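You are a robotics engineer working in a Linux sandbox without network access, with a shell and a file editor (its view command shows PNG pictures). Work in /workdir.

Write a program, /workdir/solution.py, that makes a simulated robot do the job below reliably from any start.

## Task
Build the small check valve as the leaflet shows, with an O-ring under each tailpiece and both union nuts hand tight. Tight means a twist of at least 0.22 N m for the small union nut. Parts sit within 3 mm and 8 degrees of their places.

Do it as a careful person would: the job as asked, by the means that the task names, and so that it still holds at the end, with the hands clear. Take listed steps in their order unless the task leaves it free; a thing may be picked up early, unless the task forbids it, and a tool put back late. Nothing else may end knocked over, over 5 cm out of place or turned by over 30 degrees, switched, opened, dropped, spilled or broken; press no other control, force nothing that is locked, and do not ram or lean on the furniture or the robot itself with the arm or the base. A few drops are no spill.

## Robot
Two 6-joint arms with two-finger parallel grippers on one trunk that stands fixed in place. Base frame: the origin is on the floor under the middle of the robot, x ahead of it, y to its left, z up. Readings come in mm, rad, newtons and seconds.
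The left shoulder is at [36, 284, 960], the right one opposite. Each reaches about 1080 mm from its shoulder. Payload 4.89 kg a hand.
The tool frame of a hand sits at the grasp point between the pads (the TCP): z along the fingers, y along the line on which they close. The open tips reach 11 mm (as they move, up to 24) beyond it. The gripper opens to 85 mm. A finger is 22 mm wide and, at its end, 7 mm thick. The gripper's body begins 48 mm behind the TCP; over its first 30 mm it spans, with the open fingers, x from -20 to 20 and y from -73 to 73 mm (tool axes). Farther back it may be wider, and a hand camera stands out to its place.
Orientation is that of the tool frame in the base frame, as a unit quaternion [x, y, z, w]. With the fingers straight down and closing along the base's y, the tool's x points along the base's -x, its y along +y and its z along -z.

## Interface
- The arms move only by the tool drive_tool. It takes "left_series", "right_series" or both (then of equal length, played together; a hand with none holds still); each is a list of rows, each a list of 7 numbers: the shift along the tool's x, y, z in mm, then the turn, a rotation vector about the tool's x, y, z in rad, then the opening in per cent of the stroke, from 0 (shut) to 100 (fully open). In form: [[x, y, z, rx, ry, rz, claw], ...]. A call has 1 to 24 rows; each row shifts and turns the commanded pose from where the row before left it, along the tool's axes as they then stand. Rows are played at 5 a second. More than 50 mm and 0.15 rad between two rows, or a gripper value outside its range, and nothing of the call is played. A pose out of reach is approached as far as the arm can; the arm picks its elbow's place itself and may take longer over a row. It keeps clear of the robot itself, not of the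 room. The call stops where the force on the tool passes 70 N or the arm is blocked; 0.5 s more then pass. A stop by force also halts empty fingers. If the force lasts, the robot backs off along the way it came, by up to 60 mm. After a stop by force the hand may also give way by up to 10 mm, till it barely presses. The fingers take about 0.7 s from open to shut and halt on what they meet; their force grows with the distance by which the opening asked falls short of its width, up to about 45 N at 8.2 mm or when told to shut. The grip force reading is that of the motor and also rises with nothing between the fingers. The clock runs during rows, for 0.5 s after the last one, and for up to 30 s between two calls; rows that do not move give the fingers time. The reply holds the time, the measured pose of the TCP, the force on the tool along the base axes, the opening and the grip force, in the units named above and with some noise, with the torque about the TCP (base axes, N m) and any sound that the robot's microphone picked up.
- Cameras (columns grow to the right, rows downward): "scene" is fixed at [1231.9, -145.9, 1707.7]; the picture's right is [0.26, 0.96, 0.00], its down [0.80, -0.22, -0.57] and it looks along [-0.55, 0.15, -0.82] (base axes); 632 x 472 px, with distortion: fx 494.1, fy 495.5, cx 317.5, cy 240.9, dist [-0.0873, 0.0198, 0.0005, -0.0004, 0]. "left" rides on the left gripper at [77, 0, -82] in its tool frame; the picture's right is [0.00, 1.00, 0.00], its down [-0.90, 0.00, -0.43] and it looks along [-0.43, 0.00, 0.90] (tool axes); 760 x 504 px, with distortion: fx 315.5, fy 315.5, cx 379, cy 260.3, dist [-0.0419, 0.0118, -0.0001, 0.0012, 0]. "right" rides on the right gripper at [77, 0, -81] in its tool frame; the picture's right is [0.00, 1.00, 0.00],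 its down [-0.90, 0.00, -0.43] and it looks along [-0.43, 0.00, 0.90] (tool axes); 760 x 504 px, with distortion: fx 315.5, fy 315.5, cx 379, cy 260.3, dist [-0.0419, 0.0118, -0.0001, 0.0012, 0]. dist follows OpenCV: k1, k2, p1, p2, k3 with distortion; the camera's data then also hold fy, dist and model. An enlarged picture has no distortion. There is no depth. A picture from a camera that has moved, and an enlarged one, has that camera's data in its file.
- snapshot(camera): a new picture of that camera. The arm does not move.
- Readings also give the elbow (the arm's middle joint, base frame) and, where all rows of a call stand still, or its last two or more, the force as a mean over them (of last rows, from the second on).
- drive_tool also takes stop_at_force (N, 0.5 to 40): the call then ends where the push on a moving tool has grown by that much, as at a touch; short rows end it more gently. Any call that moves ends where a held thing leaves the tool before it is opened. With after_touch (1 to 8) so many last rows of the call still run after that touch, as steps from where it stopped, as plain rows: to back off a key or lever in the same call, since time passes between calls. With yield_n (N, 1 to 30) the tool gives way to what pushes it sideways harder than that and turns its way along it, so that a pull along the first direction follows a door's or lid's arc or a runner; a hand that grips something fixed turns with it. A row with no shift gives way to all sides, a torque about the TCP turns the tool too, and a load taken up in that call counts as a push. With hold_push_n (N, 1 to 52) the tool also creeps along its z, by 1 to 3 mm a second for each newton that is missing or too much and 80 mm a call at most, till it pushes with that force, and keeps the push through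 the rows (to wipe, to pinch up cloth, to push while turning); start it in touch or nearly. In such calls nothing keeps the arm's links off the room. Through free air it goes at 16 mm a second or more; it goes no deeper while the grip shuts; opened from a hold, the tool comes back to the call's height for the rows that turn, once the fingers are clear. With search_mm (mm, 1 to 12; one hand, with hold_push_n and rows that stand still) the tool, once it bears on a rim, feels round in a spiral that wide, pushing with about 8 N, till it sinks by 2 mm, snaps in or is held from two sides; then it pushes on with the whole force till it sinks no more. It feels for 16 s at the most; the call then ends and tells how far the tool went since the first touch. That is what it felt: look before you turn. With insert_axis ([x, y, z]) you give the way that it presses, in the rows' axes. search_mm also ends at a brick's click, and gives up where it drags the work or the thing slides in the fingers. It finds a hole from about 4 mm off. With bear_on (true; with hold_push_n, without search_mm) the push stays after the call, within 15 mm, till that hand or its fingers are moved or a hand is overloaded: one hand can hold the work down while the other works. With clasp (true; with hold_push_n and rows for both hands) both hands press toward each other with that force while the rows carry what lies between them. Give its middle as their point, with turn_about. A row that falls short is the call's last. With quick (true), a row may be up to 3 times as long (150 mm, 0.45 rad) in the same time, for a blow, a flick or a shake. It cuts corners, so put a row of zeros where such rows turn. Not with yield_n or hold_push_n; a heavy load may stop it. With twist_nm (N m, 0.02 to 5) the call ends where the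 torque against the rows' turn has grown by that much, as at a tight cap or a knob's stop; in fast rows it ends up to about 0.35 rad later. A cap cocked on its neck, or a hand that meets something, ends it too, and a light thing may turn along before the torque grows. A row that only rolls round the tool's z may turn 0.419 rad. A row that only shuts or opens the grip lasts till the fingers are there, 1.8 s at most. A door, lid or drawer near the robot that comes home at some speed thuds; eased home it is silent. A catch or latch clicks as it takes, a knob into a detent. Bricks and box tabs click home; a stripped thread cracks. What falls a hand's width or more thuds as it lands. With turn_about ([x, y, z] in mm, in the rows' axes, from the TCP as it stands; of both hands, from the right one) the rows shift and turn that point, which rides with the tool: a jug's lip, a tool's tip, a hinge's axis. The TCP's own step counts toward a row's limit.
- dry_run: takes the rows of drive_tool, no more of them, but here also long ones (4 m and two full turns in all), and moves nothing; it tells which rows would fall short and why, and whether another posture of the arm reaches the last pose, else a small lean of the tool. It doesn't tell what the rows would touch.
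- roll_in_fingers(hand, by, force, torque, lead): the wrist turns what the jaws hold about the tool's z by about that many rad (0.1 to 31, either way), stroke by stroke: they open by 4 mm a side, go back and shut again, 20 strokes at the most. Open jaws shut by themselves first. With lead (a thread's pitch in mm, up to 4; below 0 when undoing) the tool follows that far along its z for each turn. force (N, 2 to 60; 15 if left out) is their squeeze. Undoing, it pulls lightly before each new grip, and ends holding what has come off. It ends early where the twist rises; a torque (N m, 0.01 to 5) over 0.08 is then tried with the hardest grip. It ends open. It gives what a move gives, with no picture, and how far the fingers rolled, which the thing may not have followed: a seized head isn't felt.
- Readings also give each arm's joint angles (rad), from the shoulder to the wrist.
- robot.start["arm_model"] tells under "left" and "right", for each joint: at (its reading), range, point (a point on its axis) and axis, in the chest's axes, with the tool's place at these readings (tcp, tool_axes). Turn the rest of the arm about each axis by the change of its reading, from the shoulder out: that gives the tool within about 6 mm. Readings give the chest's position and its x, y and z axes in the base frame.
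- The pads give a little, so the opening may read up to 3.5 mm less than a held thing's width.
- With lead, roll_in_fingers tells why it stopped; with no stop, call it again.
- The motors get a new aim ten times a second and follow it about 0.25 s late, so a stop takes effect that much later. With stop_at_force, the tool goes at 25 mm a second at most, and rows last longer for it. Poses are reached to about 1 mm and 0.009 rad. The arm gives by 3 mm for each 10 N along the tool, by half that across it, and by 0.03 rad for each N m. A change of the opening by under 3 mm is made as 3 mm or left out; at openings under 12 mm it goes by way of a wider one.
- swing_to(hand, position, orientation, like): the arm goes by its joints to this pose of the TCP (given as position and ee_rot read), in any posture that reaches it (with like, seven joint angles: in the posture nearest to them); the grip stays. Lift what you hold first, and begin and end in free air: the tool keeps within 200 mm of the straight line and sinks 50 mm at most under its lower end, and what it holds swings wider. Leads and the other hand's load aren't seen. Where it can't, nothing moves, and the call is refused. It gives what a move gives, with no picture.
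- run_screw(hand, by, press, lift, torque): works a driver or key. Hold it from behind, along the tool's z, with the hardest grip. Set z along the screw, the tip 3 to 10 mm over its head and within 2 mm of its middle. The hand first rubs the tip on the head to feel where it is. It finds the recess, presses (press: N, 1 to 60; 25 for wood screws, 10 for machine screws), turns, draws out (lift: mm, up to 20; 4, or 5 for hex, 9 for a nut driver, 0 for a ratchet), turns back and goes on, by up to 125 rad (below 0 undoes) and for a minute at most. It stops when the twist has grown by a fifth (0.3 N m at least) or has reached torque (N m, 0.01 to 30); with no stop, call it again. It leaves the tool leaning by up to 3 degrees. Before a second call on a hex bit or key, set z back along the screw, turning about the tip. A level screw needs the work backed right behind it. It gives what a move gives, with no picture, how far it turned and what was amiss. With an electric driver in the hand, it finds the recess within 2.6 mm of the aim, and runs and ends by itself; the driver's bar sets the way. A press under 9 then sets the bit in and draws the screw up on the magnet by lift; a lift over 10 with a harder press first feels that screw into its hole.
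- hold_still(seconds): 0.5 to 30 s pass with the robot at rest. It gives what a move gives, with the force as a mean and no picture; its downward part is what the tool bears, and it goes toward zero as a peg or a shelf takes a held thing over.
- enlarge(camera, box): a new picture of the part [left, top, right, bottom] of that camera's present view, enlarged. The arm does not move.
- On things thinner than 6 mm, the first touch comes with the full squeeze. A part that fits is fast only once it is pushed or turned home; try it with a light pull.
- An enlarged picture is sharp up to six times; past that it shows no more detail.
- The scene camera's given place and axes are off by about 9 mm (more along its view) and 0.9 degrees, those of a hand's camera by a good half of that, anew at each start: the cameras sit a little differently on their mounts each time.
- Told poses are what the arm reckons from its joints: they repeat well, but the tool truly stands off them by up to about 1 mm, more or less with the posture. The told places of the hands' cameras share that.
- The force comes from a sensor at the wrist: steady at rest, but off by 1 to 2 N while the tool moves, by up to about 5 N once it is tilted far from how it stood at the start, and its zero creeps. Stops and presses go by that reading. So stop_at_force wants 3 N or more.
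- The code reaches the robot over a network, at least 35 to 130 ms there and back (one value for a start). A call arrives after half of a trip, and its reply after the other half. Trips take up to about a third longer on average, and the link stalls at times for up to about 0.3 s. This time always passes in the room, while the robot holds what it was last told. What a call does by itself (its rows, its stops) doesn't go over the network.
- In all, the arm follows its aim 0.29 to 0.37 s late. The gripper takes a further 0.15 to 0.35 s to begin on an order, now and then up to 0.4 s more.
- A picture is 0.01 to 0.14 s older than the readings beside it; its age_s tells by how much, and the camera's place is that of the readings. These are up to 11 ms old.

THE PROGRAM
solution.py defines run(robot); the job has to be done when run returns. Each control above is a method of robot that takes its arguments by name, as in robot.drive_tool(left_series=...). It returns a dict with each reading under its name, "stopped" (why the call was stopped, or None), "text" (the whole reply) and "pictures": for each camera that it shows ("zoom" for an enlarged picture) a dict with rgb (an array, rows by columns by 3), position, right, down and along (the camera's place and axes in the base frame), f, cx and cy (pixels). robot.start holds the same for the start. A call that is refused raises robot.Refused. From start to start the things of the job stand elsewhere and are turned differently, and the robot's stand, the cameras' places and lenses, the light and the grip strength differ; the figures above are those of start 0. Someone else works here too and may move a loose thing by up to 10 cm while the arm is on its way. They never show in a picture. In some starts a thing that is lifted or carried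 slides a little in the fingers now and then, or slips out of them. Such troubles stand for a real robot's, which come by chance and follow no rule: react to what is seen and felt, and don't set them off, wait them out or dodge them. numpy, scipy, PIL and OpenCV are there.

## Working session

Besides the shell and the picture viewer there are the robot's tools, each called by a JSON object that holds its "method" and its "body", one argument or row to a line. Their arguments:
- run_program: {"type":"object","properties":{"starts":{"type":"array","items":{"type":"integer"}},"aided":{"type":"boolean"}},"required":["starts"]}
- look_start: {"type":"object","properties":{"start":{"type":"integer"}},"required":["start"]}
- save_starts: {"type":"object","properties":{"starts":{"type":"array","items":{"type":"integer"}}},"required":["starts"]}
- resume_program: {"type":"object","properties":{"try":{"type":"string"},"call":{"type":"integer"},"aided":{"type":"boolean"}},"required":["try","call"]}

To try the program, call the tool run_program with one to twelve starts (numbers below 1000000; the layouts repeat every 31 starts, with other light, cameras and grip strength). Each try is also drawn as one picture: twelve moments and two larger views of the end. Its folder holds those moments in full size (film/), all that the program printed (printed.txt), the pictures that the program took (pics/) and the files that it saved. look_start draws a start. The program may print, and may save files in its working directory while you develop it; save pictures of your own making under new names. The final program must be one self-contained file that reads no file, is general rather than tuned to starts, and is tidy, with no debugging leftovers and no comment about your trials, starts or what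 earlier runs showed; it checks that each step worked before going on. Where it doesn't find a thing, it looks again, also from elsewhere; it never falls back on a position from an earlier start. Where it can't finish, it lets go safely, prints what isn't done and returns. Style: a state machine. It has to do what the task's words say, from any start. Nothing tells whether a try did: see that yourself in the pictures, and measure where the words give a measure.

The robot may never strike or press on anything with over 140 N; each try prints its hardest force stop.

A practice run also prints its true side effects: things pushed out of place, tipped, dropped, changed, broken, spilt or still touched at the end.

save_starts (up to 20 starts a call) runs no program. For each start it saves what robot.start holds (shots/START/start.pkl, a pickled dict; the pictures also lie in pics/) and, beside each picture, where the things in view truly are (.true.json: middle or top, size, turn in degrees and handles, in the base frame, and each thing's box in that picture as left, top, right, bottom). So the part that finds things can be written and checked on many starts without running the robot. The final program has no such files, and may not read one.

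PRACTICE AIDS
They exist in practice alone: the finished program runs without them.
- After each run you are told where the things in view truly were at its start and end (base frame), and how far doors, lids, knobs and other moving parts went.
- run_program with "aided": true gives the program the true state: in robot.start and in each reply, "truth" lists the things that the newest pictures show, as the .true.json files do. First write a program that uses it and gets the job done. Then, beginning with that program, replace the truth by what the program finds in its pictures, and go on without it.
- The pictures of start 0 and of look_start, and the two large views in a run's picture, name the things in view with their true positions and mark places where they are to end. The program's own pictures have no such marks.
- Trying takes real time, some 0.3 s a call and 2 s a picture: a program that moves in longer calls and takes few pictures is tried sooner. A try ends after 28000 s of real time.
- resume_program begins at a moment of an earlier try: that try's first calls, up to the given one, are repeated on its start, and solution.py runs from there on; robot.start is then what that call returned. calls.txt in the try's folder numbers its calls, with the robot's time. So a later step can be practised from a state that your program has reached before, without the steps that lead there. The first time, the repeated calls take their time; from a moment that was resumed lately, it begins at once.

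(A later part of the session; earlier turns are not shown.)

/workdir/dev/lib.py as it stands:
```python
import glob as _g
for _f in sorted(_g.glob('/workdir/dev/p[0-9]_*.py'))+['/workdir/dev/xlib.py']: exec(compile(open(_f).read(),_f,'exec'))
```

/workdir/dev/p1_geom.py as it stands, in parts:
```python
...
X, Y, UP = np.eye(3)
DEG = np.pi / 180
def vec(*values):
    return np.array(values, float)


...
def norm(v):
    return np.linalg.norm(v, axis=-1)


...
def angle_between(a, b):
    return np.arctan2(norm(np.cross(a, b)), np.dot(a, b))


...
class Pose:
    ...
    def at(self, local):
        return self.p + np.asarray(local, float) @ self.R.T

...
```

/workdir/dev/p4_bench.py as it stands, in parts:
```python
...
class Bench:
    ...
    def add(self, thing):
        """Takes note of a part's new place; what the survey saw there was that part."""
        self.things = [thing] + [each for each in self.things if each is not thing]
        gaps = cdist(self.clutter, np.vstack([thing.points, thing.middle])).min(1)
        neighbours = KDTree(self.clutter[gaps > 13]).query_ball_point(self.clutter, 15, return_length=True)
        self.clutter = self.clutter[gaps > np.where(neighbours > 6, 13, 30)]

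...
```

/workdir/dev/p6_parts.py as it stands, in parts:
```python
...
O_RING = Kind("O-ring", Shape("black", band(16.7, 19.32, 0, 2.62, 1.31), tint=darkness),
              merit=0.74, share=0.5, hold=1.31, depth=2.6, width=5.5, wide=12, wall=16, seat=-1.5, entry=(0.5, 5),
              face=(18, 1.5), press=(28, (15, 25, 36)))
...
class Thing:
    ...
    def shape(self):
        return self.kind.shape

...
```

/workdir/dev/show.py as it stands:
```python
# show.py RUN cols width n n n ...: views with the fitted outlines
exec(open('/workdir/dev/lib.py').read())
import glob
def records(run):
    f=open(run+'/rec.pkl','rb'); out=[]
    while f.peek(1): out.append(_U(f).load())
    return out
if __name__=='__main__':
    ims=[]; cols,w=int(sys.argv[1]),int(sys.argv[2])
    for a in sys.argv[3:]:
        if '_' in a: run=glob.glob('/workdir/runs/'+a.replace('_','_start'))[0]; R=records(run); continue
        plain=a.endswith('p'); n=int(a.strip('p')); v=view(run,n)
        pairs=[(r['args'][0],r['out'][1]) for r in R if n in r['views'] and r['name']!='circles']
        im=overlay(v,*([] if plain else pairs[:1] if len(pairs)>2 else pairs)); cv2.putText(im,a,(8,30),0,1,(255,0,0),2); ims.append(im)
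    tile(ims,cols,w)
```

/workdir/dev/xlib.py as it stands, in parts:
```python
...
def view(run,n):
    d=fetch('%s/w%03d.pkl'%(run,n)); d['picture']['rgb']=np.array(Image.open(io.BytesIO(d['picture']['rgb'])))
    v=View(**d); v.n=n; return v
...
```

```bash
cd /workdir; cat dev/p8_job.py
```

```text
# ---------------------------------------------------------------- the job

class State(Enum):
    CALIBRATE = auto()
    SURVEY = auto()
    STAND = auto()
    FETCH = auto()
    INSERT = auto()
    CHECK = auto()
    CENTRE = auto()
    PRESS = auto()
    SCREW = auto()
    TIGHTEN = auto()
    TURN_OVER = auto()
    RECOVER = auto()
    FINISH = auto()
    DONE = auto()


STATION, INWARD = vec(620, 40, 980), heading(40 * DEG)      # where the holder takes the valve, and from which side
LYING = leaning(np.pi / 2, 24)


def resting_axes(thing):
    """The ways in which a part usually rests, and those in which it may after a fall."""
    kind = thing.kind
    if thing.fitted:
        return [UP] + LYING, leaning(78 * DEG, 16)
    if kind.ends:
        return [UP] + LYING[:12], [-UP] + LYING[12:] + leaning(20 * DEG, 8) + leaning(78 * DEG, 16)
    if kind is BALL:
        return [UP], []
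    return ([UP], leaning(15 * DEG, 8)) if kind.flat else ([UP] + leaning(22 * DEG, 8), [-UP] + LYING)


def over_nut(nut, arm):
    """The pose, next to the arm's present one, in which the fingers take the nut along its axis."""
    return Pose(nut.at((NUT.hold - NUT.depth + fingertip(NUT.width)) * UP), axes_from(-nut.z, arm.pose.R[:, 0]))


def overlap(one, other):
    """Whether either thing's middle lies inside the other."""
    def inside(thing, point):
        local, heights = thing.pose.local(point), thing.hull[:, 2]
        return norm(local[:2]) < thing.shape.radius + 6 and heights.min() - 12 < local[2] < heights.max() + 12
    return inside(one, other.middle) or inside(other, one.middle)


class Job:
    """Builds the valve. Each state has a method of its name, which does that step and gives the next state."""
    PATIENCE, STEP_LIMIT = 4, 28

    def __init__(self, robot):
        readings = dict(robot.start)
        self.arms = [Arm(robot, side, readings, readings["arm_model"][side]) for side in ("left", "right")]
        self.worker, self.holder = self.arms    # the left hand turns the nuts, the right one holds against it
        self.bench = None
        self.calibrated = False
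        self.valve = Valve(INLET_UP)
        self.todo = list(LEAFLET)
        self.offered = False        # the next part has been over the mouth, and so may be in its place
        self.surveyed = False       # nothing has been moved since the last survey
        self.doubts = []
        self.setbacks = self.steps = self.nudges = 0

    def step(self, state):
        self.steps += 1
        try:
            if self.steps > self.STEP_LIMIT and state is not State.FINISH:
                return State.FINISH
            return getattr(self, state.name.lower())()
        except (Setback, self.worker.robot.Refused) as trouble:
            print(f"{state.name.lower()}: {trouble}")
            if isinstance(trouble, Missing):
                self.doubts.append(trouble)
            self.setbacks += 1
            return State.DONE if state is State.FINISH else State.RECOVER if self.setbacks <= self.PATIENCE else State.FINISH

    def advance(self, state):
        """Counts the next part as fitted, and goes on to that state."""
        self.todo.pop(0)
        self.offered, self.setbacks, self.steps, self.nudges = False, 0, 0, 0
        return state

    # ---- finding things

    def calibrate(self):
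        _, board = find_board([arm.look() for arm in self.arms])
        self.bench = bench = self.bench or Bench(board, self.arms)
        shifts = []
        for arm in (self.holder, self.worker):
            bench.make_way_for(arm)
            shifts.append(calibrate(bench, arm))
        bench.board = bench.board.shifted(np.mean(shifts, axis=0))
        self.calibrated = True
        return State.SURVEY

    def survey(self):
        bench, groups = self.bench, []
        turn, shift = ((0, 0), (0.35, -40), (-0.35, 40))[self.setbacks % 3]
        for arm in sorted(self.arms, key=lambda each: each.parked):
            bench.make_way_for(arm)
            arm.grip(STROKE)
            groups.append([])
            for x in (-170, 30, 230):
                azimuths = round_about(-arm.outward * (np.pi / 2 + turn))
                bench.viewpoint(arm, bench.board.at((x, 50 + shift, 0)), azimuths, 18 * DEG, 340)
                groups[-1].append(arm.look())
        survey = Survey(bench, groups)
        bench.things, bench.clutter = [], survey.clutter()
        for thing in reversed(self.identify(survey)):
            bench.add(thing)
        if self.valve not in bench.things:
            raise Setback("the valve's body is not in sight")
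        self.surveyed = True
        return State.STAND

    def identify(self, survey):
        """Shares out the survey's sightings among the valve and the parts still to be fitted, the clearest first."""
        things, sightings, found = [self.valve] + [Thing(kind) for kind in self.todo], [], {}
        for stage in range(2):
            for kind, thing in {thing.kind: thing for thing in things if found.get(thing, 0) < 0.8}.items():
                for merit, pose in survey.candidates(thing, resting_axes(thing)[stage]):
                    doubts = sum(norm(each.place - pose.at(kind.shape.middle)) < kind.shape.size / 3
                                 for each in self.doubts if each.kind is kind)
                    sightings.append((merit / thing.figure.merit * 0.7 ** doubts * 0.92 ** stage, kind, pose))
            found = {}
            for merit, kind, pose in sorted(sightings, key=first, reverse=True):
                thing = next((each for each in things if each.kind is kind and each not in found), None)
                if thing and merit > 0.45:
                    thing.pose = pose
                    if not any(overlap(thing, other) for other in found):
                        found[thing] = merit
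        return list(found)

    def arm_for(self, thing):
        """The arm that takes the thing best."""
        def cost(arm):
            relay = thing is not self.valve and not arm.reaches(self.valve.mouth.p)
            return plan_grasp(self.bench, arm, thing)[0] + 25 * relay + 4 * arm.parked + arm.distance(thing.middle) / 100

        arm = min(self.arms, key=cost)
        self.bench.make_way_for(arm)
        return arm

    def arm_at_valve(self):
        """The arm that is out already, if it reaches the valve, else the worker."""
        arm = next((each for each in self.arms if not each.parked and each.reaches(self.valve.mouth.p)), self.worker)
        self.bench.make_way_for(arm)
        return arm

    def examine(self, thing):
        """Measures the thing with the arm that takes it best, and gives that arm."""
        for _ in range(2):
            arm = self.arm_at_valve() if thing.fitted and self.stands_well() else self.arm_for(thing)
            arm.grip(thing.kind.wide)
            inspect(self.bench, arm, thing)
            if thing is self.valve and self.stands_well() or plan_grasp(self.bench, arm, thing)[2]:
                break
        return arm

    def look_at_top(self, arm, slant):
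        valve = self.valve
        above = 12 * bool(valve.cap())
        load = max(0, arm.held.points[:, 2].max() - 24) if arm.held else 0
        return two_views(self.bench, arm, valve, valve.mouth.at(above * UP), 30 + above / 2, slant, 180 + above + load,
                         11 * DEG * bool(arm.held))

    def find_top(self, arm, slant=18 * DEG):
        """Measures where the standing valve is, by its mouth or by what caps it. Gives the pictures."""
        valve, cap, views = self.valve, self.valve.cap(), self.look_at_top(arm, slant)
        if cap:
            share, pose = measure(cap.shape, views, valve.pose * cap.pose, 8)
            if share < 0.75 * cap.kind.share:
                raise Missing(valve)
            valve.pose = valve.pose.shifted((pose.p - valve.pose.p) * (1, 1, 0))
            cap.pose = valve.pose.inverse() * pose
        else:
            merit, mouth = find_circles(views, valve.kind.ends[1], valve.mouth, 7)
            if merit < 0.5:
                raise Missing(valve)
            valve.pose = valve.pose.shifted(mouth.p - valve.mouth.p)
        return views

    # ---- the steps

    def stand(self):
        """Sees to it that the valve stands on the mat with the right end up."""
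        bench, valve = self.bench, self.valve
        if not (self.offered and valve.fitted and self.stands_well()):
            arm = self.examine(valve)
            if not self.stands_well():
                pick(bench, arm, valve)
                put_down(bench, arm)
                return State.STAND
        valve.pose = on_axis(valve.middle - valve.shape.middle, UP)
        valve.pose = valve.pose.shifted(UP * (0.5 - bench.headroom(valve.points)))
        return State.CHECK if self.offered else State.FETCH if self.todo else State.FINISH

    def stands_well(self):
        valve = self.valve
        on_mat = (abs(self.bench.board.local(valve.middle)[:2]) < MAT_HALF - 14).all()
        return on_mat and valve.tilt < 12 * DEG and self.worker.reaches(valve.middle)

    def fetch(self):
        """Picks up the next part; if it cannot go onto the valve as it is held, stands it on a better place first."""
        bench, kind = self.bench, self.todo[0]
        thing = next((each for each in bench.things if each.kind is kind), None)
        if not thing:
            raise Setback(f"no {kind.name} is in sight")
        arm = self.examine(thing)
        lean = pick(bench, arm, thing)
        self.surveyed = False
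        if (lean <= DIRECT_LEAN or kind.wall) and arm.reaches(self.valve.mouth.p):
            return State.INSERT
        put_down(bench, arm)
        return State.FETCH

    def insert(self):
        """Lowers the held part into or onto the mouth, feeling for contact, and lets go if it went deep enough."""
        bench, valve, kind = self.bench, self.valve, self.todo[0]
        arm = next(each for each in self.arms if each.held)
        lowest, highest = kind.entry
        for _ in range(2):
            self.find_top(arm)
            mouth = valve.mouth.p
            top = mouth + UP * (valve.points[:, 2].max() - mouth[2])
            obstacles = bench.obstacles(arm, [valve])
            yaw = max(round_about(arm.yaw),
                      key=lambda yaw: min(15, bench.access(arm, arm.placing(mouth + lowest * UP, yaw), kind.wide, 80, obstacles)))
            self.offered = True
            bench.travel(arm, arm.placing(top + 20 * UP, yaw))
            check_hold(arm)
            arm.move(arm.placing(top + 4 * UP, yaw), speed=40, exact=True)
            arm.heard = ""
            arm.feel(arm.placing(mouth + lowest * UP, yaw), 3 if kind.flat else 6, 3 if kind.flat else 4)
            if ((arm.pose * arm.held.pose).p - mouth)[2] < highest:
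                self.expect_in_place()
                if kind.wall:
                    shed_ring(arm)
                let_go(arm)
                return State.CHECK
            arm.move(arm.placing(top + 25 * UP, yaw), speed=40)
            check_hold(arm)
        raise Setback(f"the {kind.name} does not go onto the valve")

    def check(self):
        """Looks whether the part that was let go, or has slipped out, lies in its place."""
        valve, kind, arm = self.valve, self.todo[0], self.arm_at_valve()
        self.expect_in_place()
        views = self.look_at_top(arm, 22 * DEG) if kind in CAPS else self.find_top(arm, 9 * DEG)
        seat = valve.mouth.shifted(kind.seat * UP)
        pose, in_place = find_at_seat(kind, views, seat)
        if in_place or (self.nudges and pose and norm((pose.p - seat.p)[:2]) < 1.8 and (pose.p - seat.p)[2] < 3):
            valve.fitted[-1].pose = valve.pose.inverse() * (on_axis(pose.p, UP) if kind in CAPS else seat)
            return State.PRESS if kind.press else State.SCREW if kind is NUT else self.advance(State.FETCH)
        if pose and kind is O_RING and norm(pose.p - seat.p) < 10 and self.nudges < 3:
            valve.fitted[-1].pose = valve.pose.inverse() * pose
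            return State.CENTRE
        if pose and (kind not in INSIDE or pose.at(kind.hold * UP)[2] > valve.mouth.p[2] + kind.depth):
            self.bench.add(Thing(kind, pose))
        elif not self.surveyed:
            raise Setback(f"the {kind.name} is not in its place")
        valve.fitted.pop()
        return State.FETCH

    def expect_in_place(self):
        if len(self.valve.fitted) + len(self.todo) == len(LEAFLET):
            self.valve.fitted.append(Thing(self.todo[0], self.valve.seat(self.todo[0].seat)))

    def centre(self):
        """Nudges an O-ring that lies on the mouth, but beside its groove, into it with one finger."""
        valve, arm, opening = self.valve, self.arm_at_valve(), 60
        mouth = valve.mouth.p
        offset = ((valve.pose * valve.fitted[-1].pose).p - mouth) * (1, 1, 0)
        yaw = min(bearing(offset) + vec(-90, 90) * DEG, key=lambda each: abs(wrapped(each - arm.facing(mouth))))
        tips = mouth + unit(offset) * (O_RING.shape.radius + 0.6 - opening / 2) - 2 * UP
        end = tool_down(tips + fingertip(opening) * UP, yaw)
        start = end.shifted(offset + 4 * unit(offset))
        self.nudges += 1
        arm.grip(opening)
        self.bench.travel(arm, start.shifted(30 * UP))
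        arm.move(start, speed=30, exact=True)
        arm.move(end, speed=8)
        arm.move(start, start.shifted(30 * UP), speed=40)
        return State.CHECK

    def press(self):
        """Presses a push fit home with the fingertips, no harder than it takes to make it snap."""
        valve, kind = self.valve, self.todo[0]
        arm = self.arm_at_valve()
        opening, forces = kind.press
        tips = valve.mouth.p + fingertip(opening) * UP
        arm.grip(opening)
        self.bench.travel(arm, tool_down(tips + 35 * UP, arm.facing(tips)))
        arm.move(tool_down(tips + 24 * UP, arm.facing(tips)), speed=60, exact=True)
        arm.feel(arm.aim.shifted(-28 * UP), 10, 4)
        for force in forces:
            arm.push(force, 8)
            if "snap" in arm.heard:
                break
        arm.ease(force)
        arm.move(arm.pose.shifted(8 * UP))
        arm.feel(arm.pose.shifted(-20 * UP), 6, 4)
        height = (arm.pose.p - tips)[2]
        arm.move(arm.pose.shifted(35 * UP))
        if height > 1.8:
            raise Setback(f"the {kind.name} stands {height:.1f} mm proud")
        return self.advance(State.FETCH)

    def face_nut(self, thing, pose):
        """Sets the open fingers squarely round the nut, alone or on the valve, and winds the wrist back. Gives its pose."""
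        arm, place = self.worker, thing.cap().pose if thing is self.valve else Pose(0 * UP, np.eye(3))
        guess = pose * place
        arm.grip(NUT.wide)
        arm.move(over_nut(guess, arm), speed=60)
        arm.roll(arm.wrist_room(-1))
        seen = sight(arm, thing.figure.shape, pose)
        if not seen or angle_between(seen.z, UP) > 20 * DEG:
            raise Setback("the nut is not between the fingers")
        nut = seen * place
        if angle_between(nut.z, UP) < 2 * DEG:
            nut = on_axis(nut.at(NUT.shape.middle) - NUT.shape.middle, UP)
        arm.move(over_nut(nut, arm), speed=30, exact=True)
        return nut

    def screw(self):
        """Runs the nut most of the way down while a push keeps the valve from turning on the mat."""
        arm, valve = self.worker, self.valve
        self.bench.make_way_for(arm)
        arm.grip(NUT.wide)
        nut = valve.pose * valve.cap().pose
        valve.fitted[-2].pose = valve.seat(TAILPIECE.seat)
        self.bench.travel(arm, tool_down(nut.p + 75 * UP, arm.facing(nut.p)))
        for _ in range(8):
            nut = self.face_nut(valve.cap(), nut)
            height = (nut.p - valve.mouth.p)[2]
            valve.pose = valve.pose.shifted((nut.p - valve.pose.p) * (1, 1, 0))
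            valve.cap().pose = valve.seat(height)
            if height < NUT_HOME + THREAD_LEAD + 0.5:
                return State.TIGHTEN
            arm.grip(0)
            arm.push(20, 3)
            angle = arm.wrist_room(1)
            arm.roll(angle, hold_push_n=20)
            arm.ease(20)
            nut = nut.shifted(-UP * THREAD_LEAD * angle / (2 * np.pi))
        raise Setback("the nut does not run down its thread")

    def tighten(self):
        """Lifts the valve by its nut into the other hand, which holds the barrel while the nut is turned tight."""
        bench, valve, worker, holder = self.bench, self.valve, self.worker, self.holder
        cap = valve.cap()
        take_hold(bench, worker, valve, 0)
        worker.move(worker.pose.shifted(40 * UP), speed=50)
        foot, yaw = STATION - valve.shape.middle, worker.facing(STATION)
        bench.travel(worker, worker.placing(foot, yaw))
        side = Pose(STATION - 6 * INWARD, axes_from(INWARD, -UP))
        holder.grip(75)
        bench.travel(holder, side.shifted(-70 * side.z))
        check_hold(worker)
        worker.move(worker.placing(foot, yaw), speed=30, exact=True)
        holder.move(side, speed=50, exact=True)
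        hand_over(worker, holder)
        for _ in range(4):
            nut = self.face_nut(valve, holder.pose * valve.pose)
            valve.pose = holder.pose.inverse() * nut * cap.pose.inverse()
            twist = self.turn_nut()
            check_hold(holder)
            cap.pose = valve.seat(NUT_HOME)
            if twist:
                print(f"nut tight at {twist:.2f} N m")
                valve.change_ends()
                return self.advance(State.TURN_OVER)
        raise Setback("the nut does not come tight")

    def turn_nut(self):
        """One stroke: briskly while the nut runs free, then in small steps. Gives the twist, if it came tight."""
        arm = self.worker
        zero = arm.moment[2]
        arm.grip(0)
        if abs(arm.width - NUT.width) > 3:
            raise Setback("the nut is not in the fingers")
        twists = []
        while arm.wrist_room(1, 2.95) > 0.05:
            if arm.wrist_room(1) > 0.5 and (not twists or len(twists) > 6 and max(twists[-3:]) < TIGHT / 2):
                arm.roll(arm.wrist_room(1) - 0.3, 0.12, THREAD_LEAD, twist_nm=TIGHT / 2)
                twists = []
            arm.roll(0.04, lead=THREAD_LEAD, pause=2)
            twists.append(arm.moment[2] - zero)
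            if len(twists) > 1 and min(twists[-2:]) > TIGHT and np.mean(twists[-2:]) > 1.5 * TIGHT:
                return max(twists)
            if twists[-1] > 2.3 * TIGHT:
                return twists[-1]
        return None

    def turn_over(self):
        """The holder rolls the valve over; the other hand takes its upper end and stands it on the mat again."""
        bench, valve, worker, holder = self.bench, self.valve, self.worker, self.holder
        worker.grip(70)
        worker.move(worker.pose.shifted(110 * UP))
        holder.roll(holder.wrist_room(-1, 2.97), 0.2)
        body, cap = holder.pose * valve.pose, valve.cap()
        tips = cap.pose.p[2] + NUT.hold - NUT.depth if cap else 70
        grasp = Pose((tips + fingertip(50)) * UP, body.R.T @ axes_from(-body.z, holder.pose.z))
        bench.travel(worker, (body * grasp).shifted(65 * body.z))
        check_hold(holder)
        if cap:
            seen = sight(worker, valve.figure.shape, body)
            if not seen:
                raise Setback("the valve's upper end is not in sight")
            body = Pose(seen.p, turn_onto(body.z, seen.z) @ body.R)
        else:
            mouth = body.shifted(valve.shape.height * body.z)
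            merit, seen = find_circles([worker.look(mouth.p, 34)], valve.kind.ends[1], mouth, 9)
            body = body.shifted((seen.p - mouth.p) * (merit > 0.6))
        worker.move((body * grasp).shifted(60 * body.z), speed=50)
        if worker.feel(body * grasp, 25, 10):
            raise Setback("the fingers met something on their way to the valve")
        valve.pose = holder.pose.inverse() * body
        hand_over(holder, worker)
        holder.grip(80)
        holder.move(holder.pose.shifted(-90 * holder.pose.z))
        bench.park(holder)
        check_hold(worker)
        put_down(bench, worker)
        self.surveyed = False
        return State.STAND

    def recover(self):
        for arm in sorted(self.arms, key=lambda each: bool(each.held)):
            free_hand(self.bench, arm)
        return State.SURVEY if self.calibrated else State.CALIBRATE

    def finish(self):
        if self.todo:
            print("not done:", ", ".join(kind.name for kind in self.todo))
        self.recover()
        return State.DONE


def run(robot):
    job, state = Job(robot), State.CALIBRATE
    while state is not State.DONE:
        state = job.step(state)
```

```bash
cd /workdir; cat dev/p1_geom.py; cat dev/xlib.py; cat dev/lg.sh; cat dev/x_ring2.py
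```

```text
import functools
import itertools
from dataclasses import dataclass, field, replace
from enum import Enum, auto

import cv2
import numpy as np
from numpy.lib.stride_tricks import sliding_window_view
from scipy.optimize import least_squares
from scipy.spatial import KDTree
from scipy.spatial.distance import cdist
from scipy.spatial.transform import Rotation

# ---------------------------------------------------------------- geometry (mm, rad)

X, Y, UP = np.eye(3)
DEG = np.pi / 180


def vec(*values):
    return np.array(values, float)


def first(items):
    return items[0]


def norm(v):
    return np.linalg.norm(v, axis=-1)


def unit(v):
    v = np.asarray(v, float)
    return v / np.maximum(norm(v), 1e-12)[..., None]


def heading(angle):
    return vec(np.cos(angle), np.sin(angle), 0)


def rot(rotvec):
    return cv2.Rodrigues(np.asarray(rotvec, float))[0]


def rotvec(matrix):
    return Rotation.from_matrix(matrix).as_rotvec()


def angle_between(a, b):
    return np.arctan2(norm(np.cross(a, b)), np.dot(a, b))


def turn_onto(a, b):
    """The smallest rotation that takes direction a to direction b."""
    return rot(unit(np.cross(a, b)) * angle_between(a, b))


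def axes_from(z, x=None):
    """Right-handed axes with the given z, and x as near as possible to the given x."""
    z = unit(z)
    if x is None:
        x = vec(1, 0, 0) if abs(z[0]) < 0.9 else vec(0, 1, 0)
    x = unit(x - z * np.dot(x, z))
    return np.column_stack([x, np.cross(z, x), z])


@dataclass
class Pose:
    """A frame: its origin p and its axes R. A round part's z runs from its foot to its head."""
    p: np.ndarray
    R: np.ndarray

    @property
    def z(self):
        return self.R[:, 2]

    def __mul__(self, other):
        return Pose(self.at(other.p), self.R @ other.R)

    def at(self, local):
        return self.p + np.asarray(local, float) @ self.R.T

    def local(self, points):
        return (np.asarray(points, float) - self.p) @ self.R

    def inverse(self):
        return Pose(-self.p @ self.R, self.R.T)

    def shifted(self, by):
        return Pose(self.p + by, self.R)

    def turned(self, R, about):
        return Pose(about + R @ (self.p - about), R @ self.R)

    def toward(self, other, share):
        return Pose(self.p + share * (other.p - self.p), self.R @ rot(share * rotvec(self.R.T @ other.R)))


def wrapped(angle):
    return (angle + np.pi) % (2 * np.pi) - np.pi


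def bearing(direction):
    return np.arctan2(direction[1], direction[0])


def on_axis(point, axis):
    return Pose(np.asarray(point, float), axes_from(axis))


class Chain:
    """Forward and inverse kinematics of one arm, from the robot's own arm model."""
    JOINTS = [0, 1, 3, 4, 5, 6]

    def __init__(self, model, chest):
        self.q0 = np.array(model["at"])[self.JOINTS]
        self.low, self.high = np.array(model["range"])[self.JOINTS].T
        self.points = chest.at(np.array(model["point"])[self.JOINTS])
        self.axes = unit(np.array(model["axis"])[self.JOINTS] @ chest.R.T)
        self.tool = chest * Pose(np.array(model["tcp"]), Rotation.from_matrix(model["tool_axes"]).as_matrix().T)
        self.base = self.points[0]

    def forward(self, q):
        """The tool's pose, and a point on and the direction of each joint's axis."""
        R, t = np.eye(3), np.zeros(3)
        points, axes = np.empty((6, 3)), np.empty((6, 3))
        for i in range(6):
            points[i], axes[i] = R @ self.points[i] + t, R @ self.axes[i]
            R = R @ rot(self.axes[i] * (q[i] - self.q0[i]))
            t = points[i] - R @ self.points[i]
        return Pose(t, R) * self.tool, points, axes

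    def solve(self, pose, q):
        """Joint angles for the pose in the posture of q, well inside the limits, or None."""
        q = np.array(q, float)
        for _ in range(40):
            tool, points, axes = self.forward(q)
            error = np.r_[(pose.p - tool.p) / 300, rotvec(pose.R @ tool.R.T)]
            if norm(error) < 1e-4:
                q[5] = wrapped(q[5])
                inside = np.all((q > self.low + 0.03) & (q < self.high - 0.03))
                return q if inside and q[2] > 0.2 and 0.4 < q[4] < np.pi - 0.4 else None
            J = np.c_[np.cross(axes, tool.p - points) / 300, axes].T
            step = J.T @ np.linalg.solve(J @ J.T + 1e-4 * np.eye(6), error)
            q += step * min(1, 0.6 / abs(step).max())
            q[2], q[4] = max(q[2], 0.1), np.clip(q[4], 0.2, np.pi - 0.2)
        return None

    def seed(self, pose):
        """Elbow-up joint angles from which the search for this pose converges."""
        reach = pose.p - 240 * pose.z - self.base
        swing = bearing(reach) * self.axes[0, 2] - np.arcsin(134 / max(norm(reach[:2]), 140))
        return vec(swing, 0.3, 1.4, 1.7 + np.arccos(np.clip(-pose.z[2], -1, 1)), np.pi / 2, 0)

    def reach(self, pose):
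        """Joint angles for the pose, or None."""
        return self.solve(pose, self.seed(pose)) if norm(pose.p - 240 * pose.z - self.base) < 930 else None


# ======== development hooks (not part of the final program)
import pickle, time, os, sys, io
from PIL import Image
np.set_printoptions(precision=2, suppress=True, linewidth=170)
NAMES={'clear valve body':'body','grey ball cage':'cage','orange check ball':'ball','thick seat seal':'seat seal','white seat carrier':'carrier','thin o-ring':'O-ring','small tailpiece':'tailpiece','small union nut':'union nut'}
KINDS={k:v for k,v in globals().items() if isinstance(v,Kind)}
SHAPES={id(v.shape):k for k,v in KINDS.items()}
_G=globals()
_A=assembly; FIG={}
def kname(o): return next(k for k,v in KINDS.items() if v is o)
def assembly(body,caps):
    o=_A(body,caps); SHAPES[id(o.shape)]='FIG'; FIG[id(o.shape)]=(kname(body),[(kname(k),float(h),w) for k,h,w in caps]); return o
class _P(pickle.Pickler):
    def persistent_id(s,o):
        if isinstance(o,Kind): return ('g',next(k for k,v in KINDS.items() if v is o))
        if isinstance(o,Shape) and id(o) in FIG: return ('f',FIG[id(o)])
        if isinstance(o,Shape): return ('s',SHAPES[id(o)])
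        if isinstance(o,State): return ('e',o.name)
        if isinstance(o,type) and _G.get(o.__name__) is o and o.__module__==Pose.__module__: return ('g',o.__name__)
        if isinstance(o,Count): return ('r',0)
        if isinstance(o,Missing): return ('m',(s.persistent_id(o.kind)[1],o.place.tolist()))
class _U(pickle.Unpickler):
    robot=None
    def persistent_load(s,p):
        if p[0]=='f': return assembly(_G[p[1][0]],tuple((_G[k],h,w) for k,h,w in p[1][1])).shape
        if p[0]=='m':
            m=Missing.__new__(Missing); m.kind,m.place=_G[p[1][0]],vec(*p[1][1]); return m
        return {'g':lambda n:_G[n],'s':lambda n:_G[n].shape,'e':lambda n:State[n],'r':lambda n:s.robot}[p[0]](p[1])
def store(path,o):
    with open(path,'wb') as f: _P(f).dump(o)
def fetch(path,robot=None):
    u=_U(open(path,'rb')); u.robot=robot; return u.load()
def overlay(view,*pairs):
    im=(255*(view.rgb/255.)**.75).astype('uint8')
    for shape,pose in pairs:
        for u in view.outline(shape,pose,60)[1]: cv2.circle(im,tuple(int(x) for x in np.round(u*16)),20,(0,255,0),-1,cv2.LINE_AA,4)
    return im
def tile(ims,cols,w,path='/tmp/a.png'):
    h=int(w*ims[0].shape[0]/ims[0].shape[1]); out=np.zeros((h*((len(ims)+cols-1)//cols),w*cols,3),'uint8')
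    for i,m in enumerate(ims): out[i//cols*h:(i//cols+1)*h,i%cols*w:(i%cols+1)*w]=cv2.resize(m,(w,h),interpolation=cv2.INTER_AREA)
    Image.fromarray(out).save(path)
def view(run,n):
    d=fetch('%s/w%03d.pkl'%(run,n)); d['picture']['rgb']=np.array(Image.open(io.BytesIO(d['picture']['rgb'])))
    v=View(**d); v.n=n; return v
def tilt(p): return np.degrees(p.z[:2]).round(1) if p.z[2]>.8 else p.z.round(2)
class Count:
    def __init__(s,r,n=0): s.r=r; s.n=n; s.start=r.start; s.Refused=r.Refused; s.t=0; s.truth=[]; s.views=0
    def __getattr__(s,k):
        f=getattr(s.r,k)
        def g(**kw):
            s.n+=1; r=f(**kw); s.t=r.get('t',s.t); s.truth=r.get('truth',s.truth)
            if (r.get('stopped') and 'changed by as much' not in r['stopped']) or r.get('heard'): log('   !!',(r.get('stopped') or '')[:70],r.get('heard') or '')
            return r
        return g
ROBOT=[None]
def log(*a):
    with open('log.txt','a') as f: print(ROBOT[0].n,'%.0fs'%ROBOT[0].t,*a,file=f)
def true_of(shape,pose):
    if id(shape) in FIG: shape=INLET_UP.shape
    name=KINDS[SHAPES[id(shape)]].name; c=pose.at(shape.middle)
    T=[(norm(vec(*t['centre'])-c),t) for t in ROBOT[0].truth if NAMES.get(t['name'])==name]
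    if not T: return ''
    t=min(T,key=first)[1]; return 'true-est %s t%d'%((vec(*t['centre'])-c).round(1),t['tilt'])
def hook():
    V=View.__init__
    def init(s,picture,tool,mount,width,white):
        V(s,picture,tool,mount,width,white); s.args=dict(picture=picture,tool=tool,mount=mount,width=width,white=white)
    View.__init__=init
    L=Arm.look
    def look(s,*a):
        v=L(s,*a); ROBOT[0].views+=1; v.n=ROBOT[0].views; b=io.BytesIO(); Image.fromarray(v.rgb).save(b,'PNG',compress_level=1)
        store('w%03d.pkl'%v.n,dict(v.args,picture=dict({k:x for k,x in v.args['picture'].items() if k in('f','fy','cx','cy','dist')},rgb=b.getvalue()))); return v
    Arm.look=look
    def record(name,views,args,out):
        with open('rec.pkl','ab') as f: _P(f).dump(dict(name=name,by=sys._getframe(2).f_code.co_name if '<' not in sys._getframe(2).f_code.co_name else sys._getframe(3).f_code.co_name,views=[v.n for v in views],args=args,out=out,truth=[t for t in ROBOT[0].truth if t['name'] in NAMES]))
    M,Lo,F,PG=measure,locate,find_circles,plan_grasp
    def measure_(shape,views,guess,radius):
        o=M(shape,views,guess,radius); record('measure',views,(shape,guess,radius),o)
        log('  measure',SHAPES[id(shape)],[v.n for v in views],'%.2f'%o[0],o[1].p.round(1),'d',(o[1].at(shape.middle)-guess.at(shape.middle)).round(1),tilt(o[1]),true_of(shape,o[1])); return o
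    def locate_(shape,v,pose,radius,*a,**k):
        o=Lo(shape,v,pose,radius,*a,**k); by=sys._getframe(1).f_code.co_name
        by='shed' if by=='<genexpr>' and sys._getframe(2).f_code.co_name=='shed_ring' else by
        if by in('pick','sight','shed'):
            record('locate',[v],(shape,pose,radius),o); h=v.tool.inverse()*o[1]
            log('  '+by,SHAPES[id(shape)],v.n,'%.2f'%o[0],'d(tool)',((o[1].at(shape.middle)-pose.at(shape.middle))@v.tool.R).round(1),np.degrees(h.z[:2]).round(1),'w',v.width,true_of(shape,o[1]))
        return o
    def circles_(views,circles,frame,span):
        o=F(views,circles,frame,span); record('circles',views,(circles,frame,span),o)
        log('  circles',circles[0][0],[v.n for v in views],'%.2f'%o[0],o[1].p.round(1),'d',(o[1].p-frame.p).round(1)[:2]); return o
    def plan_(bench,arm,thing):
        t=time.time(); o=PG(bench,arm,thing)
        if sys._getframe(1).f_code.co_name=='pick' and o[2]: log('  grasp',arm.side,'cost %.0f lean %.0f tilt %.0f'%(o[0],o[1]/DEG,angle_between(o[2].z,-UP)/DEG),'%.1fs'%(time.time()-t))
        return o
    _G.update(measure=measure_,locate=locate_,find_circles=circles_,plan_grasp=plan_)
    Fe=Arm.feel
    def feel(s,pose,*a):
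        o=Fe(s,pose,*a); log('  feel',sys._getframe(1).f_code.co_name,o,'short',(s.pose.p-pose.p).round(1),'at',s.pose.p.round(1),'w',s.width); return o
    Arm.feel=feel
    R=Arm.roll
    def roll(s,*a,**k):
        o=R(s,*a,**k)
        if sys._getframe(1).f_code.co_name=='turn_nut':
            j=sys._getframe(1).f_locals['self']; log('  twist',s.moment,j.holder.moment,'q6 %.2f'%s.q[5],s._read('force'),s.width,[(t['name'][-4:],t['yaw']) for t in ROBOT[0].truth if t['name'] in('clear valve body','small union nut') and t['centre'][2]>900])
        return o
    Arm.roll=roll
    I=Job.identify
    def identify(s,survey):
        o=I(s,survey)
        log('  survey',' | '.join('%s %s t%d'%(t.kind.name[-5:],t.middle.round().astype(int),t.tilt/DEG) for t in o)); return o
    Job.identify=identify
RESUME=None
def run(robot):
    hook(); ROBOT[0]=r=Count(robot); import builtins
    _G['print']=lambda *a,**k:(builtins.print(*a,**k),'file' in k or log('PRINT',*a))
    if RESUME and robot.start['t']>1:
        job,state,r.n,r.views=min((fetch(p,r) for p in RESUME),key=lambda j:abs(j[0].worker.readings['t']-robot.start['t'])); job.worker.readings.update(robot.start); job.__dict__.setdefault('nudges',0)
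    else: job,state=Job(r),State.CALIBRATE
    while state is not State.DONE:
        store('job%04d.pkl'%r.n,(job,state,r.n,r.views)); log('==',state.name,job.todo[0].name if job.todo else '')
        try: state=job.step(state)
        except Exception:
            import traceback; log(traceback.format_exc()); print(traceback.format_exc()[-600:]); return
        if state is State.RECOVER: log('SETBACK')
    log('end',len(job.todo))
#!/bin/bash
# lg.sh RUN [from [to]]
awk -v a=${2:-0} -v b=${3:-99999} '$1+0>=a && $1+0<=b' /workdir/runs/${1/_/_start}/log.txt | sed 's/  */ /g; s/true-est/T/; s/\[ /[/g; s/ \]/]/g' | cut -c1-${W:-150}

LEAFLET[:]=[O_RING]
_I=Job.__init__
def _init(s,r):
    _I(s,r); s.valve=Valve(OUTLET_UP); s.cycle=0; s.rng=np.random.default_rng(int(r.start['left_position'][0]*10)); s.off=0*UP; s.PATIENCE=4; s.STEP_LIMIT=60
Job.__init__=_init
_FT=Job.find_top
def _ft(s,arm,*a):
    o=_FT(s,arm,*a)
    if not a:
        s.off=heading(s.rng.uniform(0,7))*(4.5 if s.cycle<7 else 0); s.valve.pose=s.valve.pose.shifted(s.off); s.want=s.valve.mouth.p
    return o
Job.find_top=_ft
_In=Job.insert
def _ins(s):
    w=next(a for a in s.arms if a.held).width
    try: o=_In(s)
    finally: s.valve.pose=s.valve.pose.shifted(-s.off)
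    T=min((t for t in ROBOT[0].truth if t['name']=='thin o-ring'),key=lambda t:norm(vec(*t['centre'])-s.want),default=None)
    log('RES place',s.cycle,'shut',O_RING.shut,'w',w,T and (vec(*T['centre'])-s.want).round(1),T and T['tilt']); return o
Job.insert=_ins
_Fe=Job.fetch
def _fe(s):
    s.cycle+=1; s.nudges=3
    if s.cycle>7: return State.FINISH
    object.__setattr__(O_RING,'shut',float(s.rng.choice([0,3.5])))
    th=next((t for t in s.bench.things if t.kind is O_RING),None); z=th and th.middle[2]
    try: o=_Fe(s)
    except Setback as e: log('RES pick FAIL',s.cycle,'shut',O_RING.shut,'z',z and round(z),e); raise
    log('RES pick ok',s.cycle,'shut',O_RING.shut,'z',round(z)); return o
Job.fetch=_fe
```

```bash
cd /workdir; for r in 127 134 165; do echo == $r; grep -n "PRINT\|!!" runs/046_start$r/log.txt | head -8; done; grep -n "!!" runs/046_start158/log.txt | head
```

```text
== 127
11:79 141s    !! stopped in row 20 (right hand): the held thing left the tool; the comm 
12:79 141s PRINT stand: the right arm was stopped: stopped in row 20 (right hand): the held thing left the tool; the commanded pose is now the measured one
17:105 188s PRINT survey: the valve's body is not in sight
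22:129 229s PRINT survey: the valve's body is not in sight
27:153 274s PRINT survey: the valve's body is not in sight
32:179 324s PRINT survey: the valve's body is not in sight
34:179 324s PRINT not done: O-ring
== 134
19:108 198s    !! stopped in row 13 (right hand): the held thing left the tool; the comm 
20:108 198s PRINT stand: the right arm was stopped: stopped in row 13 (right hand): the held thing left the tool; the commanded pose is now the measured one
72:225 382s    !! stopped in row 16 (right hand): the held thing left the tool; the comm thud
73:225 382s PRINT insert: the right arm was stopped: stopped in row 16 (right hand): the held thing left the tool; the commanded pose is now the measured one
186:410 648s    !! stopped in row 3 (right hand): the held thing left the tool; the comma 
187:410 648s PRINT insert: the right arm was stopped: stopped in row 3 (right hand): the held thing left the tool; the commanded pose is now the measured one
232:512 816s    !! stopped in row 1 (left hand): the held thing left the tool; the comman 
233:512 816s PRINT press: the left arm was stopped: stopped in row 1 (left hand): the held thing left the tool; the commanded pose is now the measured one
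== 165
11:79 136s    !! stopped in row 5 (right hand): the held thing left the tool; the comma 
12:79 136s PRINT stand: the right arm was stopped: stopped in row 5 (right hand): the held thing left the tool; the commanded pose is now the measured one
220:453 691s    !! stopped in row 15 (right hand): the force on the tool changed by as mu snap
37:144 251s    !! stopped in row 2 (right hand): the force on the tool passed its limit  
94:243 405s    !! stopped in row 3 (right hand): the held thing left the tool; the comma 
155:342 553s    !! stopped in row 3 (right hand): the force on the tool passed its limit  snap
175:377 603s    !! stopped in row 1 (right hand): the held thing left the tool; the comma 
```

```bash
cd /workdir; for r in 127 134 165; do echo == $r; sed -n 3,21p runs/046_start$r/log.txt | cut -c1-170 | sed 's/  */ /g'; done; echo; sed -n 22,40p runs/046_start158/log.txt | cut -c1-170| sed 's/  */ /g'
```

```text
== 127
61 104s survey body [767 -40 823] t0 | -ring [ 514 -150 781] t0
61 104s == STAND O-ring
68 119s measure OUTLET_UP [21, 22] 0.45 [766.3 -38. 770.2] d [-0.1 2. -0.5] [0.1 0.6] true-est [ 0.5 -0.5 0.8] t0
71 121s circles 15.67 [23] 0.92 [766.5 -37.3 874.2] d [-0.1 -0.4]
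71 121s circles 10.5 [23] 0.48 [763.3 -34.1 874.2] d [-3.3 2.9]
71 121s grasp right cost 193 lean 135 tilt 44 0.3s
74 128s pick OUTLET_UP 24 0.43 d(tool) [-2. -0.9 0.6] [40.6 1. ] w 64.4 true-est [-1.2 -1.7 -0.2] t0
76 132s feel pick False short [-0.8 -0.2 -0.2] at [762.6 -42.9 841.1] w 64.4
79 141s !! stopped in row 20 (right hand): the held thing left the tool; the comm 
79 141s PRINT stand: the right arm was stopped: stopped in row 20 (right hand): the held thing left the tool; the commanded pose is now the measured one
79 141s SETBACK
79 141s == RECOVER O-ring
82 148s == SURVEY O-ring
105 188s survey -ring [515 -64 781] t0
105 188s PRINT survey: the valve's body is not in sight
105 188s SETBACK
105 188s == RECOVER O-ring
108 198s == SURVEY O-ring
129 229s survey -ring [ 514 -150 781] t0
== 134
61 106s survey body [673 -83 823] t0 | -ring [515 36 781] t0
61 106s == STAND O-ring
68 121s measure OUTLET_UP [21, 22] 0.52 [674.2 -84.3 771.8] d [-0.2 -2.1 1. ] [-2.1 -0.3] true-est [ 0.6 -0.4 -0.8] t2
71 124s circles 15.67 [23] 1.01 [670.3 -84.2 875.8] d [-0.2 0.8]
71 124s circles 10.5 [23] 0.44 [671.8 -83.4 875.8] d [1.3 1.5]
71 124s grasp right cost 191 lean 135 tilt 43 0.3s
74 128s pick OUTLET_UP 24 0.56 d(tool) [-2.1 0.6 -0.1] [-41.3 -0.3] w 64.3 true-est [-1. -0.6 0.5] t2
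80 137s feel pick False short [0.1 0.3 0.6] at [677.9 -86.1 843.6] w 64.3
86 153s feel put_down True short [-0.2 0.1 7.7] at [742.4 -64.4 802.3] w 48.8
88 156s == STAND O-ring
95 168s measure OUTLET_UP [25, 26] 0.38 [761.9 -89.1 795.3] d [-0.8 0.6 0.1] [-0.62 0.78 0.01] true-est [-0.6 0.3 0.1] t90
98 171s circles 15.67 [27] 0.68 [697.6 -7.3 798.6] d [0.3 0.2]
98 171s circles 10.5 [27] 1.20 [697.3 -7.6 796.4] d [-0. -0.]
98 171s grasp right cost 52 lean 52 tilt 37 0.4s
102 180s pick OUTLET_UP 28 0.49 d(tool) [-0.9 0.4 0.5] [-45.5 -0.2] w 64.0 true-est [-0. 0.2 1. ] t90
104 185s feel pick False short [-0.1 0.2 0.2] at [719.2 -35.2 803.3] w 64.0
108 198s !! stopped in row 13 (right hand): the held thing left the tool; the comm 
108 198s PRINT stand: the right arm was stopped: stopped in row 13 (right hand): the held thing left the tool; the commanded pose is now the measured one
108 198s SETBACK
== 165
61 103s survey body [673 -83 823] t0 | -ring [515 35 780] t0
61 103s == STAND O-ring
68 118s measure OUTLET_UP [21, 22] 0.45 [673.6 -84.9 771. ] d [-1.6 -1.6 0.5] [-2. 0.] true-est [ 1.2 -0.1 0. ] t2
71 121s circles 15.67 [23] 1.04 [669.2 -84.1 874.9] d [-0.7 0.8]
71 121s circles 10.5 [23] 0.39 [671.1 -84.2 875. ] d [1.2 0.6]
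71 121s grasp right cost 190 lean 135 tilt 43 0.8s
74 126s pick OUTLET_UP 24 0.54 d(tool) [-1.4 1. 0.3] [-41.3 0.1] w 64.4 true-est [ 0.1 -0.9 1.2] t2
76 130s feel pick False short [ 0.5 -0.2 1. ] at [677.7 -86.7 843.2] w 64.4
79 136s !! stopped in row 5 (right hand): the held thing left the tool; the comma 
79 136s PRINT stand: the right arm was stopped: stopped in row 5 (right hand): the held thing left the tool; the commanded pose is now the measured one
79 136s SETBACK
79 136s == RECOVER O-ring
82 144s == SURVEY O-ring
105 183s survey body [ 670 -136 812] t0 | -ring [515 36 780] t0
105 183s == STAND O-ring
112 199s measure OUTLET_UP [31, 32] 0.39 [ 669.9 -136.4 758.7] d [-1.1 -0.5 -1.4] [-0.7 0.1] true-est [0.7 0.3 1.3] t0
115 201s circles 15.67 [33] 0.97 [ 669.8 -136. 862.7] d [1.1 0.3]
115 201s circles 10.5 [33] 0.47 [ 671.1 -133.3 862.7] d [2.4 3. ]
115 201s grasp right cost 193 lean 135 tilt 44 0.6s

117 212s circles 15.67 [31] 0.79 [717.8 -70.8 876.4] d [1. 0.9]
117 212s circles 10.5 [31] 1.11 [718.4 -71.3 876.5] d [1.6 0.3]
117 212s == FETCH O-ring
124 223s measure O_RING [32, 33] 1.00 [515.2 -64.9 779.4] d [0.3 0.5 0.3] [-0.3 -0.3] true-est [-0.2 -0.1 -0.7] t0
124 223s grasp right cost 3 lean 10 tilt 10 0.0s
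127 226s pick O_RING 34 1.00 d(tool) [0.2 0.3 0. ] [ 0.1 -9.9] w 12.0 true-est [ 0.1 0.2 -0.6] t0
129 229s feel pick False short [ 0.1 -0.4 0.7] at [495.6 -65.5 801.5] w 12.0
132 232s sight O_RING 35 0.99 d(tool) [ 0.4 -0.2 -0.1] [ -0.2 -10.9] w 6.3 true-est [ 0. -0.2 -0. ] t1
132 232s RES pick ok 1 shut 0.0 z 780
132 232s == INSERT O-ring
138 244s circles 10.5 [36, 37] 0.97 [718.5 -72. 876. ] d [-2.5 1. ]
140 246s sight O_RING 38 0.48 d(tool) [ 5.5 6.4 -1.2] [ -1. -18.] w 5.7 true-est [ 2. -7.4 -5.5] t22
140 246s sight O_RING 38 0.46 d(tool) [-5.3 0.3 5.8] [ -1.7 -13.5] w 5.7 true-est [-3.7 4.3 0.1] t22
140 246s sight O_RING 38 0.38 d(tool) [3.9 6.2 4.2] [ -7.3 -11.8] w 5.7 true-est [ 1.2 -5.5 -0.3] t22
140 246s sight O_RING 38 0.63 d(tool) [11.3 6.9 -1.9] [ 22.1 -20.4] w 5.7 true-est [ 6.7 -10.8 -6.1] t22
144 251s !! stopped in row 2 (right hand): the force on the tool passed its limit 
144 251s PRINT insert: the right arm was stopped: stopped in row 2 (right hand): the force on the tool passed its limit at 77 N (the readings are from after the stop); th
144 251s SETBACK
144 251s == RECOVER O-ring
```

```bash
cd /workdir; sed -n 70,82p runs/046_start127/calls.txt | cut -c1-250; sed -n 138,147p runs/046_start158/calls.txt | cut -c1-250; cat dev/data.py
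```

```text
70 121.4 s drive_tool
71 121.5 s enlarge
72 126.5 s drive_tool
73 127.5 s drive_tool
74 127.5 s enlarge
75 128.8 s drive_tool
76 132.5 s drive_tool
77 134.7 s drive_tool
78 136.0 s drive_tool
79 140.9 s drive_tool
80 142.3 s drive_tool
81 143.8 s drive_tool
82 147.9 s drive_tool
138 244.5 s enlarge
139 246.3 s drive_tool
140 246.3 s enlarge
141 248.2 s drive_tool
142 249.3 s drive_tool
143 250.4 s drive_tool
144 251.3 s drive_tool
145 252.7 s drive_tool
146 255.1 s drive_tool
147 256.4 s drive_tool
exec(open('/workdir/dev/show.py').read().split("if __name__")[0])
def old_survey(r):
    W=[np.percentile(np.array(Image.open(sorted(glob.glob(r+'/pics/*%s.png'%h))[0]).convert('RGB')).reshape(-1,3),85,axis=0) for h in('right','left')]; vs=[]
    for i,f in enumerate(sorted(glob.glob(r+'/v*survey.pkl'))):
        d=pickle.load(open(f,'rb')); tool=Pose(*d['tool']); vs.append(View(dict(rgb=d['rgb'],f=d['focal'][0],fy=d['focal'][1],cx=d['centre'][0],cy=d['centre'][1],dist=d['dist']),tool,tool.inverse()*Pose(*d['camera']),d['width'],W[i//3]))
    T=pickle.load(open(r+'/truth.pkl','rb')); b=Pose(*T['board']); b.p[2]=770
    return vs,b,T['truth']
OLD=sorted(glob.glob('/workdir/runs/03[01]_start*'))
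def jobs(run):
    for f in sorted(glob.glob(run+'/job*.pkl')): yield fetch(f)
def new_surveys(run):
    for job,state,n,nv in jobs(run):
        if state is State.SURVEY and os.path.exists('%s/w%03d.pkl'%(run,nv+6)): yield job,[view(run,nv+k) for k in range(1,7)]
```

```bash
cd /workdir; cat dev/show.py | head -40; cat > dev/ring_stat.py <<'EOF'
exec(open('/workdir/dev/data.py').read())
import sys
for run in sorted(sum((glob.glob('/workdir/runs/%s_start*'%a) for a in sys.argv[1:]),[])):
    try: R=list(records(run))
    except Exception as e: continue
    out=[]; last=None
    sh=[r for r in R if r['by']=='shed_ring' or (r['name']=='locate' and r['by'] not in('pick','sight'))]
    seen=set(); prev=-9
    for r in sh:
        n=r['views'][0]
        if n in seen: continue
        seen.add(n)
        v=view(run,n); place=r['args'][1]; c=place.at(O_RING.shape.middle)
        T=[t for t in r['truth'] if t['name']=='thin o-ring']; B=[t for t in r['truth'] if t['name']=='clear valve body']
        if not T or not B: continue
        t=min(T,key=lambda t:norm(vec(*t['centre'])-c)); b=vec(*B[0]['centre'])+52*UP
        print(run[-12:],n,'+' if n==prev+1 else ' ',v.args['tool'].p[1]>0,'place-mouth',((c-b)@v.tool.R).round(1),'ring-mouth',((vec(*t['centre'])-b)@v.tool.R).round(1),'t',t['tilt'],'lean %.0f'%(angle_between(v.tool.z,-UP)/DEG))
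        prev=n
EOF
python3 dev/ring_stat.py 040 041 042 043 044 045 2>&1 | sed 's/  */ /g' | cut -c1-120
```

```text
# show.py RUN cols width n n n ...: views with the fitted outlines
exec(open('/workdir/dev/lib.py').read())
import glob
def records(run):
    f=open(run+'/rec.pkl','rb'); out=[]
    while f.peek(1): out.append(_U(f).load())
    return out
if __name__=='__main__':
    ims=[]; cols,w=int(sys.argv[1]),int(sys.argv[2])
    for a in sys.argv[3:]:
        if '_' in a: run=glob.glob('/workdir/runs/'+a.replace('_','_start'))[0]; R=records(run); continue
        plain=a.endswith('p'); n=int(a.strip('p')); v=view(run,n)
        pairs=[(r['args'][0],r['out'][1]) for r in R if n in r['views'] and r['name']!='circles']
        im=overlay(v,*([] if plain else pairs[:1] if len(pairs)>2 else pairs)); cv2.putText(im,a,(8,30),0,1,(255,0,0),2); ims.append(im)
    tile(ims,cols,w)
Traceback (most recent call last):
 File "/workdir/dev/ring_stat.py", line 17, in <module>
 print(run[-12:],n,'+' if n==prev+1 else ' ',v.args['tool'].p[1]>0,'place-mouth',((c-b)@v.tool.R).round(1),'ring-mouth',
 ^^^^^^
AttributeError: 'View' object has no attribute 'args'
```

```bash
cd /workdir; sed -i "s/v.args\['tool'\].p\[1\]>0,//" dev/ring_stat.py; python3 dev/ring_stat.py 040 041 042 043 044 045 2>&1 | sed 's/  */ /g;s/_start/_/;s/place-mouth/P/;s/ring-mouth/R/' | cut -c1-120
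```

```text
045_100 72 P [-0.8 -2.8 -3.9] R [ 0. -0.2 -1. ] t 0 lean 11
045_100 109 P [-0.1 -0.7 -2.3] R [0. 0. 0.] t 0 lean 9
045_103 90 P [-0.7 -1.2 -5.4] R [ 0.6 0.6 -1.1] t 0 lean 17
045_103 127 P [-1.7 0.4 -4.4] R [0. 0. 0.] t 0 lean 10
045_104 81 P [ 0. -1.6 -3.4] R [-1. -0.2 -1. ] t 0 lean 11
045_104 118 P [ 0.4 -0.7 -3.4] R [-3.5 -2. -0.6] t 0 lean 11
045_105 72 P [ 0.7 0.2 -3.6] R [-0. -0.2 -1. ] t 0 lean 11
045_105 109 P [-0.2 -0.8 -3. ] R [0. 0. 0.] t 0 lean 11
045_107 79 P [-0.1 -0.4 -4.5] R [ 0. -0.2 -1. ] t 0 lean 11
045_107 128 P [ 1.3 -1.6 -4.7] R [0. 0. 0.] t 0 lean 21
045_125 76 P [-0.4 -0.6 -5. ] R [-0. -0.3 -1. ] t 0 lean 15
045_125 136 P [-0.2 -0.5 -3.1] R [0. 0. 0.] t 0 lean 8
/045_93 89 P [ 0.1 -0.5 -3.8] R [-0.4 -1.1 -0.8] t 0 lean 9
/045_93 126 P [-0.5 -0.4 -3.4] R [-5. -1.2 -0.8] t 0 lean 10
/045_96 72 P [ 0.4 -0.2 -3.4] R [-0.5 -1. -0.8] t 0 lean 10
/045_96 109 P [-0.3 -1.1 -2.9] R [0. 0. 0.] t 0 lean 12
/045_97 68 P [-0.1 -0.6 -3.2] R [-1.1 -5.3 -1. ] t 0 lean 11
/045_97 121 P [ 0.5 0.2 -3.7] R [-0. 1. -0.2] t 0 lean 13
/045_98 76 P [-0.1 -0.4 -4.9] R [-0. -0.2 -1. ] t 0 lean 14
/045_98 113 P [ 0.5 -0.6 -4.1] R [0. 0. 0.] t 0 lean 10
/045_99 105 P [ 0.4 -0.3 -4.4] R [ 0. -0.2 -1. ] t 0 lean 10
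/045_99 142 P [ 0.2 0.3 -3.8] R [0. 0. 0.] t 0 lean 10
```

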